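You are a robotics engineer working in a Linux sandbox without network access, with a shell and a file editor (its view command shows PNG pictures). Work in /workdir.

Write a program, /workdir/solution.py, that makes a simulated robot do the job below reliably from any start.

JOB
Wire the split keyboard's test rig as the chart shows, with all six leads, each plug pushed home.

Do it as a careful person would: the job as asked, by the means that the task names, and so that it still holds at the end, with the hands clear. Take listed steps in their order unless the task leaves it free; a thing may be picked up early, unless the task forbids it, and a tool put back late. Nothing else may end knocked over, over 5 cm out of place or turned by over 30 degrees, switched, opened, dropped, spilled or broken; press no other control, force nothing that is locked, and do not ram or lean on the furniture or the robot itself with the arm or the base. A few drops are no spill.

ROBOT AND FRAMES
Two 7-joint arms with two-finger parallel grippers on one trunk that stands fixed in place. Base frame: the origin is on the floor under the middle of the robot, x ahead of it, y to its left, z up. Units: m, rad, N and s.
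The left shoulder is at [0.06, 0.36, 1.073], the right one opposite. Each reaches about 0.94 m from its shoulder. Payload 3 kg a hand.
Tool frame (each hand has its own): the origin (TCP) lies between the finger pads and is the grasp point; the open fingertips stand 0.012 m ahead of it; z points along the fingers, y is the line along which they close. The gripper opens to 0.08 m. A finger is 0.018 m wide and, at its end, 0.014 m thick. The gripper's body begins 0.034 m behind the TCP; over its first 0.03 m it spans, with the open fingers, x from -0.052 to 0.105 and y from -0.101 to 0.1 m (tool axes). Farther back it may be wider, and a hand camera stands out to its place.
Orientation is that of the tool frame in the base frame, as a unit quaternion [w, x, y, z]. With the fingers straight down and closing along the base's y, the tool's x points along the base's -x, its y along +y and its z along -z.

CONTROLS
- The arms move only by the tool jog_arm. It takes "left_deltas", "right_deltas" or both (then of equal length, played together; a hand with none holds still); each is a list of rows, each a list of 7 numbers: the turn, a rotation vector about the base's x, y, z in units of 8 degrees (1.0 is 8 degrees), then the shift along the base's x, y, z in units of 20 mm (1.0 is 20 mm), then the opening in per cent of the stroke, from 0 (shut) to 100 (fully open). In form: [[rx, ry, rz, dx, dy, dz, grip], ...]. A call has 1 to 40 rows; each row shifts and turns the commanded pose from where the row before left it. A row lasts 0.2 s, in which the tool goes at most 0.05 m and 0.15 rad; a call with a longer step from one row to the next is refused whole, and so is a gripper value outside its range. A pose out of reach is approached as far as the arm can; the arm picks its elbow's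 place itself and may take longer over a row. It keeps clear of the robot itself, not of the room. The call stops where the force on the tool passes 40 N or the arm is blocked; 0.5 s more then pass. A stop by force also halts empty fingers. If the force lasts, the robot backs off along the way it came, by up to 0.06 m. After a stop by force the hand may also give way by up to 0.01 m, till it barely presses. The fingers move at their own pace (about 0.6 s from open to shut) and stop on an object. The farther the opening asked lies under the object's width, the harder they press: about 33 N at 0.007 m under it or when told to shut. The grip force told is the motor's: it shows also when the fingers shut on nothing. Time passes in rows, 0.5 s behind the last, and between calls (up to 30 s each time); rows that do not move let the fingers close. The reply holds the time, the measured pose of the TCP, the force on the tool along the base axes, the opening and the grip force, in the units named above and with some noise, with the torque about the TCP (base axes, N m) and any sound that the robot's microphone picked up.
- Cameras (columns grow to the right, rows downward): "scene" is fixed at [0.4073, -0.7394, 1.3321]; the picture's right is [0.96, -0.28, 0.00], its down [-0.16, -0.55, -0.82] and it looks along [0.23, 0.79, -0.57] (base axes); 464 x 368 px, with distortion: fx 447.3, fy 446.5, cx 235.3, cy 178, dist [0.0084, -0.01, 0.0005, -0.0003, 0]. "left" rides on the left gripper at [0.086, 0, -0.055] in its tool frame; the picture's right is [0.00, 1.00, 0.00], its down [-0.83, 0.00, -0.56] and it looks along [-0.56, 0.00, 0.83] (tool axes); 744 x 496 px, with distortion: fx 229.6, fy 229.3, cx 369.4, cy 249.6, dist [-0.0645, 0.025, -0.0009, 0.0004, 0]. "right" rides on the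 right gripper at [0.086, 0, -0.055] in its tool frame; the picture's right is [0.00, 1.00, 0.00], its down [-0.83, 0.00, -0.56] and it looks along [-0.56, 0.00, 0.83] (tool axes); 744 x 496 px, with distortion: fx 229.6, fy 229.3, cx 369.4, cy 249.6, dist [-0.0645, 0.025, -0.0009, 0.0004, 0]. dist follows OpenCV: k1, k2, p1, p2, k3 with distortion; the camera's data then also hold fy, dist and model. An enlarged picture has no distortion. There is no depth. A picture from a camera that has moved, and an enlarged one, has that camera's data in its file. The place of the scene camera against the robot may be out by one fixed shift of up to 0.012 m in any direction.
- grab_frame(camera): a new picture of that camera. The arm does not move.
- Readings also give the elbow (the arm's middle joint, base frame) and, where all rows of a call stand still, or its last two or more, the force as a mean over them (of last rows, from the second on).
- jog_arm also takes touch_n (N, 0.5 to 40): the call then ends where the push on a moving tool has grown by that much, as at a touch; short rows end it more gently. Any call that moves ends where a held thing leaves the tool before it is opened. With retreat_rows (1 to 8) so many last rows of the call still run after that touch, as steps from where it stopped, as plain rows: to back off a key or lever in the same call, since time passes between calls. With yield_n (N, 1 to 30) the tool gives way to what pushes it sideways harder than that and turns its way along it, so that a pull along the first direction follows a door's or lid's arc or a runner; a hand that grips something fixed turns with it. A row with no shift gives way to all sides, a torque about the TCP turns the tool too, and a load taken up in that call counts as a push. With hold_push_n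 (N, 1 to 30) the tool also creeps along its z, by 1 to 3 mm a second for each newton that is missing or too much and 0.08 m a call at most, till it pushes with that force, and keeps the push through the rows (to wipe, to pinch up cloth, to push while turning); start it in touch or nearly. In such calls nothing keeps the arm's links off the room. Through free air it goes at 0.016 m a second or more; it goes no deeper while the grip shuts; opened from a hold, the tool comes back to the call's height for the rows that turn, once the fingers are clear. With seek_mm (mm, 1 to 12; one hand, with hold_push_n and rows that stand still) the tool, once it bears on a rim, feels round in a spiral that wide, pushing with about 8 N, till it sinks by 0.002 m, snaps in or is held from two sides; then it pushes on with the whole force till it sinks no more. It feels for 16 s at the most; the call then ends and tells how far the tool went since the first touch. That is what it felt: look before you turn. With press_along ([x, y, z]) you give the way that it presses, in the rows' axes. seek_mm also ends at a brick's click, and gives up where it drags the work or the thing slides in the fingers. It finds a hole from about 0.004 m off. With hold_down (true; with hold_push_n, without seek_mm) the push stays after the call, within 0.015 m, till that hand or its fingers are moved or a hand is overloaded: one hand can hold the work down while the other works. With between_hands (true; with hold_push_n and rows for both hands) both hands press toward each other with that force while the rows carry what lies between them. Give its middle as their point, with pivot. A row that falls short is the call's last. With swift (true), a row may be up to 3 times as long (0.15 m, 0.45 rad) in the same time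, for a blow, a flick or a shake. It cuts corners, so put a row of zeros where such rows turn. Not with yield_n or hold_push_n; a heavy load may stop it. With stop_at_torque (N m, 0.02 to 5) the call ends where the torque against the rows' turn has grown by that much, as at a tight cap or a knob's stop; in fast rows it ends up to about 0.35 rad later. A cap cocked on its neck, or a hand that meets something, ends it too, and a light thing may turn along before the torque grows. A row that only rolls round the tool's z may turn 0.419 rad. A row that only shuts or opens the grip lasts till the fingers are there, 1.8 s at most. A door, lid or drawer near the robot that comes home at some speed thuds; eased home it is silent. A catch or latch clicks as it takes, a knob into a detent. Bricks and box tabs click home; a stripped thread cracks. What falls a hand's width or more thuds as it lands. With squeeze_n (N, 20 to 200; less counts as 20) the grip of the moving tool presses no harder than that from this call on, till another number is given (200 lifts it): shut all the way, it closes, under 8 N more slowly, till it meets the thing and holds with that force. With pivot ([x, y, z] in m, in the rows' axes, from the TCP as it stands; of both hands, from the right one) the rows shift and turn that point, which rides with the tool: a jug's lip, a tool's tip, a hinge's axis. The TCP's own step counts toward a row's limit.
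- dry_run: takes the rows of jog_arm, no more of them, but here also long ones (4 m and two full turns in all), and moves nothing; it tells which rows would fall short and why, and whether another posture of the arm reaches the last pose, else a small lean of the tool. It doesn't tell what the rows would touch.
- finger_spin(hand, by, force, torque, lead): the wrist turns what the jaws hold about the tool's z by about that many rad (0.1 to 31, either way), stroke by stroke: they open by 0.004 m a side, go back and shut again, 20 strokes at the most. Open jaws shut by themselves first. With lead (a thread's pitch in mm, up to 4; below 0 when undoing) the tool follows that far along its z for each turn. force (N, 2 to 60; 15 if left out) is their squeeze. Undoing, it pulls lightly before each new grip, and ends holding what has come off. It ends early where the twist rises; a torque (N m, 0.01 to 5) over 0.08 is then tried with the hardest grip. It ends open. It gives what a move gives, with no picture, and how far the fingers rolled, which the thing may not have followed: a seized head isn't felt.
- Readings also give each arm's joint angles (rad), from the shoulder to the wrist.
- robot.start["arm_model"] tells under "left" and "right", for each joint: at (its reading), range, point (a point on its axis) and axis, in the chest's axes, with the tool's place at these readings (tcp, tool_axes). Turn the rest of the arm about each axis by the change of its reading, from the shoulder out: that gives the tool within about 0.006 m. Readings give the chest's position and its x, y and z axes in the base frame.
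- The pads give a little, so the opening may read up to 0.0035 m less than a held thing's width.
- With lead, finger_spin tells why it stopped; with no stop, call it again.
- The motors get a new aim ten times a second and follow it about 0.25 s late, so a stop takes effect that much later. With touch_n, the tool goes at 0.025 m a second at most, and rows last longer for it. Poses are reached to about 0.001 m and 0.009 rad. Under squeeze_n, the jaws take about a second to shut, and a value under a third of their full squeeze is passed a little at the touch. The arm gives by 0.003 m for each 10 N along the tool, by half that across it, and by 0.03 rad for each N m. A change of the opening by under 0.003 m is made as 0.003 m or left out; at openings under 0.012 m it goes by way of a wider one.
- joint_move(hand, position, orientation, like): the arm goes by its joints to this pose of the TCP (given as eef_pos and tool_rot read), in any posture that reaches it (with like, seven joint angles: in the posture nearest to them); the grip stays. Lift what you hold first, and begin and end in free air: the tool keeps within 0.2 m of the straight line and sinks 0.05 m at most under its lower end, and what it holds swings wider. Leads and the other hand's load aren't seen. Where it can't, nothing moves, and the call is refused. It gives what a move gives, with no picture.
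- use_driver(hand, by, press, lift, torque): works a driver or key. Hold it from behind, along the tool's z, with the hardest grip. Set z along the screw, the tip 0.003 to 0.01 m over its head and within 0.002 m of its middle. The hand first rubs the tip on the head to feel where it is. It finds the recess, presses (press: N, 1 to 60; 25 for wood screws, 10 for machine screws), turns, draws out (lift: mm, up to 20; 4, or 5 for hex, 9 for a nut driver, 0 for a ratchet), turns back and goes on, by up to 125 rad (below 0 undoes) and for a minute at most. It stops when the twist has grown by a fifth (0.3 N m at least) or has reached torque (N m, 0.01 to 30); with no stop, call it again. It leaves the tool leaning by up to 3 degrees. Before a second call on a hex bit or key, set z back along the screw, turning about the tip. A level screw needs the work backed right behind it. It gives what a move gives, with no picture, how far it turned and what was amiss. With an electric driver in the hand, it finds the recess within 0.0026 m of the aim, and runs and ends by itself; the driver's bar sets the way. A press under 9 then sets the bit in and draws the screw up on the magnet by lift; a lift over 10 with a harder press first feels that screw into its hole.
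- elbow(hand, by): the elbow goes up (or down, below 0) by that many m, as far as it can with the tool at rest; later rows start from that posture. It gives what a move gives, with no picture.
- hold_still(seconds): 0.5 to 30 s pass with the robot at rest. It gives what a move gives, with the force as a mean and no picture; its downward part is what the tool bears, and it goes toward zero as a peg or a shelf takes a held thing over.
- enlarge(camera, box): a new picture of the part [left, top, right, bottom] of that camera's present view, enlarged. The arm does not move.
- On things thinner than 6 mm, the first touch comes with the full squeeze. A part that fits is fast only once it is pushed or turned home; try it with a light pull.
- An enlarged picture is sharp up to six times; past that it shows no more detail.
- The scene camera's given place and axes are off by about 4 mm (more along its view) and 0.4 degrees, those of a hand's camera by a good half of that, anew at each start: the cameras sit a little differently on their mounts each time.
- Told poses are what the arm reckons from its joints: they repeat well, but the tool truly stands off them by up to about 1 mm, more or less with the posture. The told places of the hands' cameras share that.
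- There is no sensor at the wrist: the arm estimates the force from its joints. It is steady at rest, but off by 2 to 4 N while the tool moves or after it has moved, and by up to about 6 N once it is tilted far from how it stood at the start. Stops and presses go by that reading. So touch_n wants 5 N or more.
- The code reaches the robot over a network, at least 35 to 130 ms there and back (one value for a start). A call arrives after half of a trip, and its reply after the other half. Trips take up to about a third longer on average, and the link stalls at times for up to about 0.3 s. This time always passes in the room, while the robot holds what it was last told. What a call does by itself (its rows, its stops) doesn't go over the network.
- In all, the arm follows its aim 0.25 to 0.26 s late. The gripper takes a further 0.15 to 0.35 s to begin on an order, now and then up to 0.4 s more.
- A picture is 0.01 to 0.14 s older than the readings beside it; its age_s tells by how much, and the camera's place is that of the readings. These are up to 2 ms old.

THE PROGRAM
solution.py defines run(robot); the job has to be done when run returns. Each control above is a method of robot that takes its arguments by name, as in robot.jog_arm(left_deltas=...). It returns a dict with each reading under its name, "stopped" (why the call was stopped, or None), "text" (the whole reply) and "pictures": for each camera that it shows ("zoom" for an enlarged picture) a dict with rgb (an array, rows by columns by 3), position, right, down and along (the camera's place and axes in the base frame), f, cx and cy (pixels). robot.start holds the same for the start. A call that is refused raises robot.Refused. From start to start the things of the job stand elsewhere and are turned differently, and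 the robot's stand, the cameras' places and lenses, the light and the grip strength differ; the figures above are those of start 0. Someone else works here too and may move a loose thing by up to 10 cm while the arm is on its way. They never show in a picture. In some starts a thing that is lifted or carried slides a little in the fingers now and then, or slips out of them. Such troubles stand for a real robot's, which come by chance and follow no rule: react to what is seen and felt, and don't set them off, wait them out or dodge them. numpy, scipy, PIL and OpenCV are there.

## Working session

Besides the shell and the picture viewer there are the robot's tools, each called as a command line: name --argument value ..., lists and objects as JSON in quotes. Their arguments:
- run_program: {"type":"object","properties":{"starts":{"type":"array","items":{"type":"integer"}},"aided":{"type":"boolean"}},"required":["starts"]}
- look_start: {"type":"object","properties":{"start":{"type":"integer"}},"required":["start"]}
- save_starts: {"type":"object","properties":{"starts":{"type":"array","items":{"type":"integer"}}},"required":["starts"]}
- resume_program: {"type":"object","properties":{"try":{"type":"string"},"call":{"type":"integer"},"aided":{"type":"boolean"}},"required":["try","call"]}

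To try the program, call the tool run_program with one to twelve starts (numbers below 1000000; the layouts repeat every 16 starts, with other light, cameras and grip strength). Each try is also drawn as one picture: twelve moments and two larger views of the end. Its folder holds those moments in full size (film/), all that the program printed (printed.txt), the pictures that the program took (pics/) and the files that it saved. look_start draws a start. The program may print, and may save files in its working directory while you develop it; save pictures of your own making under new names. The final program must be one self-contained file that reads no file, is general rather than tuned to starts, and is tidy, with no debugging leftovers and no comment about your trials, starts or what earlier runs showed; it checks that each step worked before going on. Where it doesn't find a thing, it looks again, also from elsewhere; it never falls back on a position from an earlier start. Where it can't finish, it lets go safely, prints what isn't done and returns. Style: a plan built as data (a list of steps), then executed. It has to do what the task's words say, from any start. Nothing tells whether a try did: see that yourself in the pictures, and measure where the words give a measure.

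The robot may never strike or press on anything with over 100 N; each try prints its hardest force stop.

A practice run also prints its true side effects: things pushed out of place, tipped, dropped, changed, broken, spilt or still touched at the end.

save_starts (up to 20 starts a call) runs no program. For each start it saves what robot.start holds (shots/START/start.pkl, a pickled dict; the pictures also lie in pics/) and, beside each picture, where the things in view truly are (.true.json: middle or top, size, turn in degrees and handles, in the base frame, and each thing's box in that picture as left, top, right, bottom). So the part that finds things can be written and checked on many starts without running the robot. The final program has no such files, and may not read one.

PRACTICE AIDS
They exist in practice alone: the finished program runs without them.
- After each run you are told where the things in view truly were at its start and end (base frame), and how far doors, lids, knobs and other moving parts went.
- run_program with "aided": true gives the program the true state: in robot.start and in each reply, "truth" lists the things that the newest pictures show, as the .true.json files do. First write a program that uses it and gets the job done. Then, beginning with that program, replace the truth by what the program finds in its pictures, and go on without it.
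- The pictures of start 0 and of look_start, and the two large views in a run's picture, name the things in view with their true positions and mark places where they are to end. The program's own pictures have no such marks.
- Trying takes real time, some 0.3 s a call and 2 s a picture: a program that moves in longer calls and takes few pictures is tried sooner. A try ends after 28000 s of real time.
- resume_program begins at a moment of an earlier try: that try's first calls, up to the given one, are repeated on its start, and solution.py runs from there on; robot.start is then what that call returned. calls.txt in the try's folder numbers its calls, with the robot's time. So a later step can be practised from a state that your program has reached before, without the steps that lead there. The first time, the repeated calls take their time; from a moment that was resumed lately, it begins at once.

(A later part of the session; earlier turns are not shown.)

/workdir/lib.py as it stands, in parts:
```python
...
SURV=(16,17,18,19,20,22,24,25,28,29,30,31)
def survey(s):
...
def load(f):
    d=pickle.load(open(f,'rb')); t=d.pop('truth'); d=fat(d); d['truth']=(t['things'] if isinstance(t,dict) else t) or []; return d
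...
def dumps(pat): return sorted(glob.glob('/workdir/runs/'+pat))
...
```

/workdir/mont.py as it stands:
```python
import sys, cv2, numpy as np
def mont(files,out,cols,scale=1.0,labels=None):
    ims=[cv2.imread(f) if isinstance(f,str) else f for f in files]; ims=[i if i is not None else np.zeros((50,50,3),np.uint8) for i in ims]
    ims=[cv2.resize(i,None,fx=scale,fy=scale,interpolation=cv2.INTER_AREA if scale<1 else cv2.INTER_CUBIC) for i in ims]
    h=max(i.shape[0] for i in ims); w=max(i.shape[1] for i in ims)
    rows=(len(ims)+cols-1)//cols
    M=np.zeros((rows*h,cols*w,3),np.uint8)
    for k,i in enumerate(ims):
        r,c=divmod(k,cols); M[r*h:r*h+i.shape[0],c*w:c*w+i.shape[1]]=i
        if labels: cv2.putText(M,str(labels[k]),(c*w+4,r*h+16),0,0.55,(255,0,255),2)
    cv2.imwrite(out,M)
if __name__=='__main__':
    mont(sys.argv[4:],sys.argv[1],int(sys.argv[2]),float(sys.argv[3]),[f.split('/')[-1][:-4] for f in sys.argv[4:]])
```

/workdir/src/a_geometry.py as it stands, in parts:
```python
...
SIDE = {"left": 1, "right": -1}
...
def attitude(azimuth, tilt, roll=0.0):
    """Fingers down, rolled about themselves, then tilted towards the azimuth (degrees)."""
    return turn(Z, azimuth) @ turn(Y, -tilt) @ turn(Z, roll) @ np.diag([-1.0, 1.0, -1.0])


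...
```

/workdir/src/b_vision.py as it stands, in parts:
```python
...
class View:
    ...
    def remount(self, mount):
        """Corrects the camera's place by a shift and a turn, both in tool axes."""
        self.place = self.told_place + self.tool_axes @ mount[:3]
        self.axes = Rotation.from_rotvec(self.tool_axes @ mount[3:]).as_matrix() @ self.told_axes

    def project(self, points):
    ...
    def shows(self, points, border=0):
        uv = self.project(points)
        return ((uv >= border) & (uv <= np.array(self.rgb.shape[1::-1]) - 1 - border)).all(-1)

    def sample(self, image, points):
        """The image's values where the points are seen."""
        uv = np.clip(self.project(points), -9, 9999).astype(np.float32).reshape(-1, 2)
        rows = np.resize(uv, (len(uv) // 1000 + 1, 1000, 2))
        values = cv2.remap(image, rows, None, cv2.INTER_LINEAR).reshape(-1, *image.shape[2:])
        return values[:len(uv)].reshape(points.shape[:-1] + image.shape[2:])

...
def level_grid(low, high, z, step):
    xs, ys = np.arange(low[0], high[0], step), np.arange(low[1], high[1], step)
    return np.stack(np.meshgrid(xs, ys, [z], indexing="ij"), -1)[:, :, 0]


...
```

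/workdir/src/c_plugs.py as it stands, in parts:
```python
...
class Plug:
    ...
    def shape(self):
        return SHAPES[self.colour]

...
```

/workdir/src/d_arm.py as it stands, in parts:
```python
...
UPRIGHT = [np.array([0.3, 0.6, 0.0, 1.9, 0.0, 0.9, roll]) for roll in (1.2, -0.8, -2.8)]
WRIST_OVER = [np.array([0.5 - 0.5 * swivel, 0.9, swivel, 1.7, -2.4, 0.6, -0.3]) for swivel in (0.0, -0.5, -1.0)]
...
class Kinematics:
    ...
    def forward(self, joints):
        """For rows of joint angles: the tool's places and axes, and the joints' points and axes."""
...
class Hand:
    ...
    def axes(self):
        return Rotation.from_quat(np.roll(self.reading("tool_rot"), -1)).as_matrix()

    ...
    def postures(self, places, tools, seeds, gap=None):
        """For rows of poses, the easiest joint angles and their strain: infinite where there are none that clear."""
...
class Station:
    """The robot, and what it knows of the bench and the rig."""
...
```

```bash
cd /workdir && cat t6.py | head -30; cat > t14.py <<'E'
from lib import *
st=pickle.load(open('shots/3/start.pkl','rb'))
class Rb: pass
rb=Rb(); rb.start=st; S=Station(rb)
d=load(dumps('009_start19/dump/*survey*')[0]); S.sockets=d['after'][0].sockets; S.top=0.78
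def show(h,p0,t0,s0,p1,t1,s1):
    a,sa=h.postures(np.array([p0]),t0[None],s0); b,sb=h.postures(np.array([p1]),t1[None],s1)
    path=np.linspace(a[0],b[0],9); P,T,_,_=h.kinematics.forward(path)
    print(h.name,p0,a[0].round(2),b[0].round(2),sa.round(2),sb.round(2))
    print('   ',' '.join('(%.2f %.2f %.2f|%.1f %.1f %.1f)'%(*(p-p0),*t[:,2]) for p,t in zip(P[1:-1:1],T[1:-1:1])))
for h in S.hands.values():
  sg=SIDE[h.name]
  for p in ([0.57,0.04*sg,1.15],[0.5,0.2*sg,1.15],[0.68,0.07*sg,0.88],[0.58,0.2*sg,0.88],[0.63,-0.05*sg,0.88]):
    show(h,np.array(p),attitude(180,10),UPRIGHT[-1:],np.array(p),attitude(0,70,180),WRIST_OVER)
E
python t14.py
```

```text
from lib import *
C=pickle.load(open('calib.pkl','rb'))
class R: pass
for s in (19,17,16,31,28):
    r=R(); r.start=pickle.load(open(f'shots/{s%16}/start.pkl','rb')); st=Station(r); st.sockets=C[s][1]
    print(s,st.middle)
    for h in HANDS:
        o=[]
        for c,a,b in CHART:
            for n in (a,b):
                t,j,e=plugging_attitude(st.hands[h],nominal_hold(c,grip_angle(n)),n); o.append('%.1f/%d'%(e,heading(t[:,2])))
        print('  ',h,*o)
left [0.57 0.04 1.15] [ 0.43  0.23  0.11  1.54  0.06  1.52 -2.61] [ 0.59 -0.13  0.04  2.27 -1.78  0.6  -1.07] [0.01] [0.]
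    (0.02 0.03 -0.01|0.0 0.2 -1.0) (0.04 0.05 -0.00|0.2 0.3 -0.9) (0.05 0.06 0.01|0.4 0.4 -0.8) (0.06 0.06 0.02|0.6 0.4 -0.7) (0.06 0.05 0.02|0.7 0.4 -0.6) (0.05 0.04 0.03|0.8 0.3 -0.5) (0.03 0.02 0.02|0.9 0.2 -0.4)
left [0.5  0.2  1.15] [ 0.31 -0.18  0.01  2.04  0.06  1.45 -2.83] [ 0.28 -0.56  0.03  2.65 -2.02  0.32 -0.97] [0.] [0.03]
    (0.02 0.04 0.00|0.0 0.2 -1.0) (0.04 0.07 0.01|0.2 0.4 -0.9) (0.06 0.08 0.03|0.4 0.5 -0.8) (0.07 0.08 0.04|0.6 0.5 -0.6) (0.07 0.07 0.05|0.8 0.4 -0.5) (0.06 0.04 0.05|0.9 0.3 -0.4) (0.03 0.02 0.03|0.9 0.2 -0.3)
left [0.68 0.07 0.88] [ 0.37  0.72  0.06  1.48  0.04  1.11 -2.74] [ 0.56  0.55 -0.06  1.99 -2.38  0.72 -0.4 ] [0.] [0.]
    (0.01 0.03 -0.01|-0.0 0.2 -1.0) (0.02 0.06 -0.01|0.1 0.4 -0.9) (0.03 0.07 0.00|0.3 0.5 -0.8) (0.04 0.07 0.01|0.5 0.6 -0.7) (0.04 0.06 0.01|0.7 0.5 -0.5) (0.04 0.04 0.02|0.8 0.4 -0.4) (0.02 0.02 0.01|0.9 0.2 -0.4)
left [0.58 0.2  0.88] [ 0.26  0.34  0.02  2.11  0.05  0.86 -2.89] [ 0.49  0.26 -0.1   2.49 -2.66  0.86 -0.16] [0.] [0.42]
    (-0.01 0.03 -0.01|-0.1 0.3 -1.0) (-0.01 0.06 -0.01|0.0 0.5 -0.9) (-0.00 0.07 -0.01|0.2 0.6 -0.8) (0.00 0.08 -0.00|0.4 0.6 -0.7) (0.01 0.07 0.00|0.6 0.6 -0.5) (0.02 0.06 0.01|0.8 0.5 -0.4) (0.01 0.03 0.00|0.9 0.2 -0.4)
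left [ 0.63 -0.05  0.88] [ 0.53  0.77  0.1   1.39  0.03  1.13 -2.56] [ 0.69  0.61  0.05  1.91 -2.11  0.83 -0.58] [0.01] [0.]
    (0.01 0.03 -0.01|-0.0 0.2 -1.0) (0.02 0.05 -0.01|0.1 0.4 -0.9) (0.03 0.06 -0.01|0.3 0.4 -0.8) (0.03 0.06 -0.01|0.5 0.5 -0.7) (0.03 0.05 0.00|0.7 0.4 -0.6) (0.03 0.04 0.00|0.8 0.3 -0.5) (0.02 0.02 0.00|0.9 0.2 -0.4)
right [ 0.57 -0.04  1.15] [ 0.43  0.23  0.11  1.54  0.06  1.52 -2.61] [ 0.59 -0.13  0.04  2.27 -1.78  0.6  -1.07] [0.01] [0.]
    (0.02 -0.03 -0.01|0.0 -0.2 -1.0) (0.04 -0.05 -0.00|0.2 -0.3 -0.9) (0.05 -0.06 0.01|0.4 -0.4 -0.8) (0.06 -0.06 0.02|0.6 -0.4 -0.7) (0.06 -0.05 0.02|0.7 -0.4 -0.6) (0.05 -0.04 0.03|0.8 -0.3 -0.5) (0.03 -0.02 0.02|0.9 -0.2 -0.4)
right [ 0.5  -0.2   1.15] [ 0.31 -0.18  0.01  2.04  0.06  1.45 -2.83] [ 0.28 -0.56  0.03  2.65 -2.03  0.32 -0.97] [0.] [0.03]
    (0.02 -0.04 0.00|0.0 -0.2 -1.0) (0.04 -0.07 0.01|0.2 -0.4 -0.9) (0.06 -0.08 0.03|0.4 -0.5 -0.8) (0.07 -0.08 0.04|0.6 -0.5 -0.6) (0.07 -0.07 0.05|0.8 -0.4 -0.5) (0.06 -0.04 0.05|0.9 -0.3 -0.4) (0.03 -0.02 0.03|0.9 -0.2 -0.3)
right [ 0.68 -0.07  0.88] [ 0.37  0.72  0.06  1.48  0.03  1.11 -2.74] [ 0.56  0.55 -0.06  1.99 -2.38  0.72 -0.4 ] [0.] [0.]
    (0.01 -0.03 -0.01|-0.0 -0.2 -1.0) (0.02 -0.06 -0.01|0.1 -0.4 -0.9) (0.03 -0.07 0.00|0.3 -0.5 -0.8) (0.04 -0.07 0.01|0.5 -0.6 -0.7) (0.04 -0.06 0.01|0.7 -0.5 -0.5) (0.04 -0.04 0.02|0.8 -0.4 -0.4) (0.02 -0.02 0.01|0.9 -0.2 -0.4)
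right [ 0.58 -0.2   0.88] [ 0.26  0.34  0.02  2.11  0.05  0.86 -2.89] [ 0.49  0.26 -0.1   2.49 -2.66  0.86 -0.16] [0.] [0.42]
    (-0.01 -0.03 -0.01|-0.1 -0.3 -1.0) (-0.01 -0.06 -0.01|0.0 -0.5 -0.9) (-0.00 -0.07 -0.01|0.2 -0.6 -0.8) (0.00 -0.08 -0.00|0.4 -0.6 -0.7) (0.01 -0.07 0.00|0.6 -0.6 -0.5) (0.02 -0.06 0.01|0.8 -0.5 -0.4) (0.01 -0.03 0.00|0.9 -0.2 -0.4)
right [0.63 0.05 0.88] [ 0.53  0.77  0.1   1.39  0.03  1.13 -2.56] [ 0.69  0.61  0.05  1.91 -2.11  0.83 -0.58] [0.01] [0.]
    (0.01 -0.03 -0.01|-0.0 -0.2 -1.0) (0.02 -0.05 -0.01|0.1 -0.4 -0.9) (0.03 -0.06 -0.01|0.3 -0.4 -0.8) (0.03 -0.06 -0.01|0.5 -0.5 -0.7) (0.03 -0.05 0.00|0.7 -0.4 -0.6) (0.03 -0.04 0.00|0.8 -0.3 -0.5) (0.02 -0.02 0.00|0.9 -0.2 -0.4)
```

```bash
cd /workdir && grep -h "joint" runs/009_start{19,17}/log.txt | sed -e 's/ gap.*q / /' -e 's/  */ /g' | grep "1\.1[0-9]*\]\|0\.87[0-9]*\]\|REF" | head -30; grep "^16[34]\b" runs/009_start19/calls.txt | cut -c1-400
```

```text
37 t69 joint r 0 [0.5676, 0.063, 1.158] z [-0.17 0. -0.98] [ 0.51 0.46 0.21 1.2 0.02 1.63 -2.44] 
38 t73 joint r 0 [0.5672, 0.063, 1.1384] z [ 0.91 -0. -0.41] [ 0.68 0.07 0.12 2.05 -1.56 0.73 -1.2 ] 
59 t117 joint r 0 [0.6808, 0.0732, 0.878] z [ 0.95 -0.01 -0.3 ] [ 0.64 0.75 0.09 1.7 -2.12 0.85 -0.65] 
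80 t157 joint r 0 [0.5677, -0.2772, 1.1582] z [-0.17 0. -0.98] [ 0.2 -0.04 -0.05 1.86 0.03 1.49 -2.99] 
81 t161 joint r 0 [0.5675, -0.2772, 1.1382] z [ 0.91 -0. -0.41] [ 0.26 -0.35 -0.18 2.44 -2.33 0.15 -0.83] 
112 t216 joint r 0 [0.6812, -0.2955, 0.8783] z [ 0.91 -0.27 -0.31] [ 0.7 0.5 -0.51 2.19 -2.49 0.71 -0.1 ] 
134 t256 joint r 0 [0.5714, 0.0452, 1.1587] z [-0.18 -0. -0.98] [ 0.55 0.43 0.12 1.24 0.06 1.62 -2.48] 
135 t260 joint r 0 [0.5712, 0.0453, 1.1384] z [ 0.95 -0. -0.32] [ 0.8 0.05 -0.01 2.1 -1.72 0.75 -1.06] 
144 t295 joint r 0 [0.6712, -0.114, 0.8778] z [-0.26 0. -0.97] [ 0.31 0.7 0.06 1.52 0.06 1.17 -2.81] 
163 t333 joint l 0 [0.5712, 0.0437, 1.1588] z [-0.18 0. -0.98] [ 0.4 0.24 0.14 1.51 0.06 1.55 -2.6 ] 
164 joint_move REFUSED it found no way there; nothing moved
40 t78 joint l 0 [0.5309, 0.2488, 1.1599] z [-0.18 0. -0.98] [ 0.17 -0.13 0.05 1.96 0.04 1.48 -2.93] 
41 t83 joint l 0 [0.5305, 0.2491, 1.1401] z [ 0.91 0. -0.41] [ 0.11 -0.46 0.02 2.55 -2.18 0.14 -0.88] 
85 t168 joint l 0 [0.5609, -0.0681, 1.1601] z [-0.17 -0. -0.98] [ 0.54 0.45 0.18 1.21 0.04 1.62 -2.43] 
86 t171 joint l 0 [0.5612, -0.0687, 1.1407] z [ 0.91 0. -0.41] [ 0.67 0.07 0.15 2.05 -1.54 0.74 -1.21] 
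163 199.2 s enlarge
164 200.2 s jog_arm
```

```bash
cd /workdir && cat > t15.py <<'E'
from lib import *
C=pickle.load(open('calib.pkl','rb'))
ims=[]
for s in SURV:
    V,T=survey(s); m=C[s][1]['tester USB']
    g=level_grid(m+[-0.31,-0.34,0],m+[0.03,0.34,0],0.744,0.0011)
    best=np.zeros(g.shape[:2])-9; im=np.zeros(g.shape,np.uint8)
    for v in V:
        if v.axes[2,2]>-0.5: continue
        v.remount(C[s][0][v.hand])
        uv=v.project(g); p=(g-v.place)@v.axes
        ok=v.shows(g)&(p[...,2]>0.02)&~((uv[...,1]>300)&(abs(uv[...,0]-372)<(uv[...,1]-250)*1.5+60))&(uv[...,1]<400)
        sc=np.where(ok,-np.linalg.norm(g-v.place,axis=-1),-9)
        k=sc>best; im[k]=v.sample(v.rgb,g)[k]; best[k]=sc[k]
    ims.append(im[::-1,::-1,::-1].copy())
mont(ims,'view/a.png',3,1.0,[s%16 for s in SURV])
E
python t15.py
```

```text
(no output)
```

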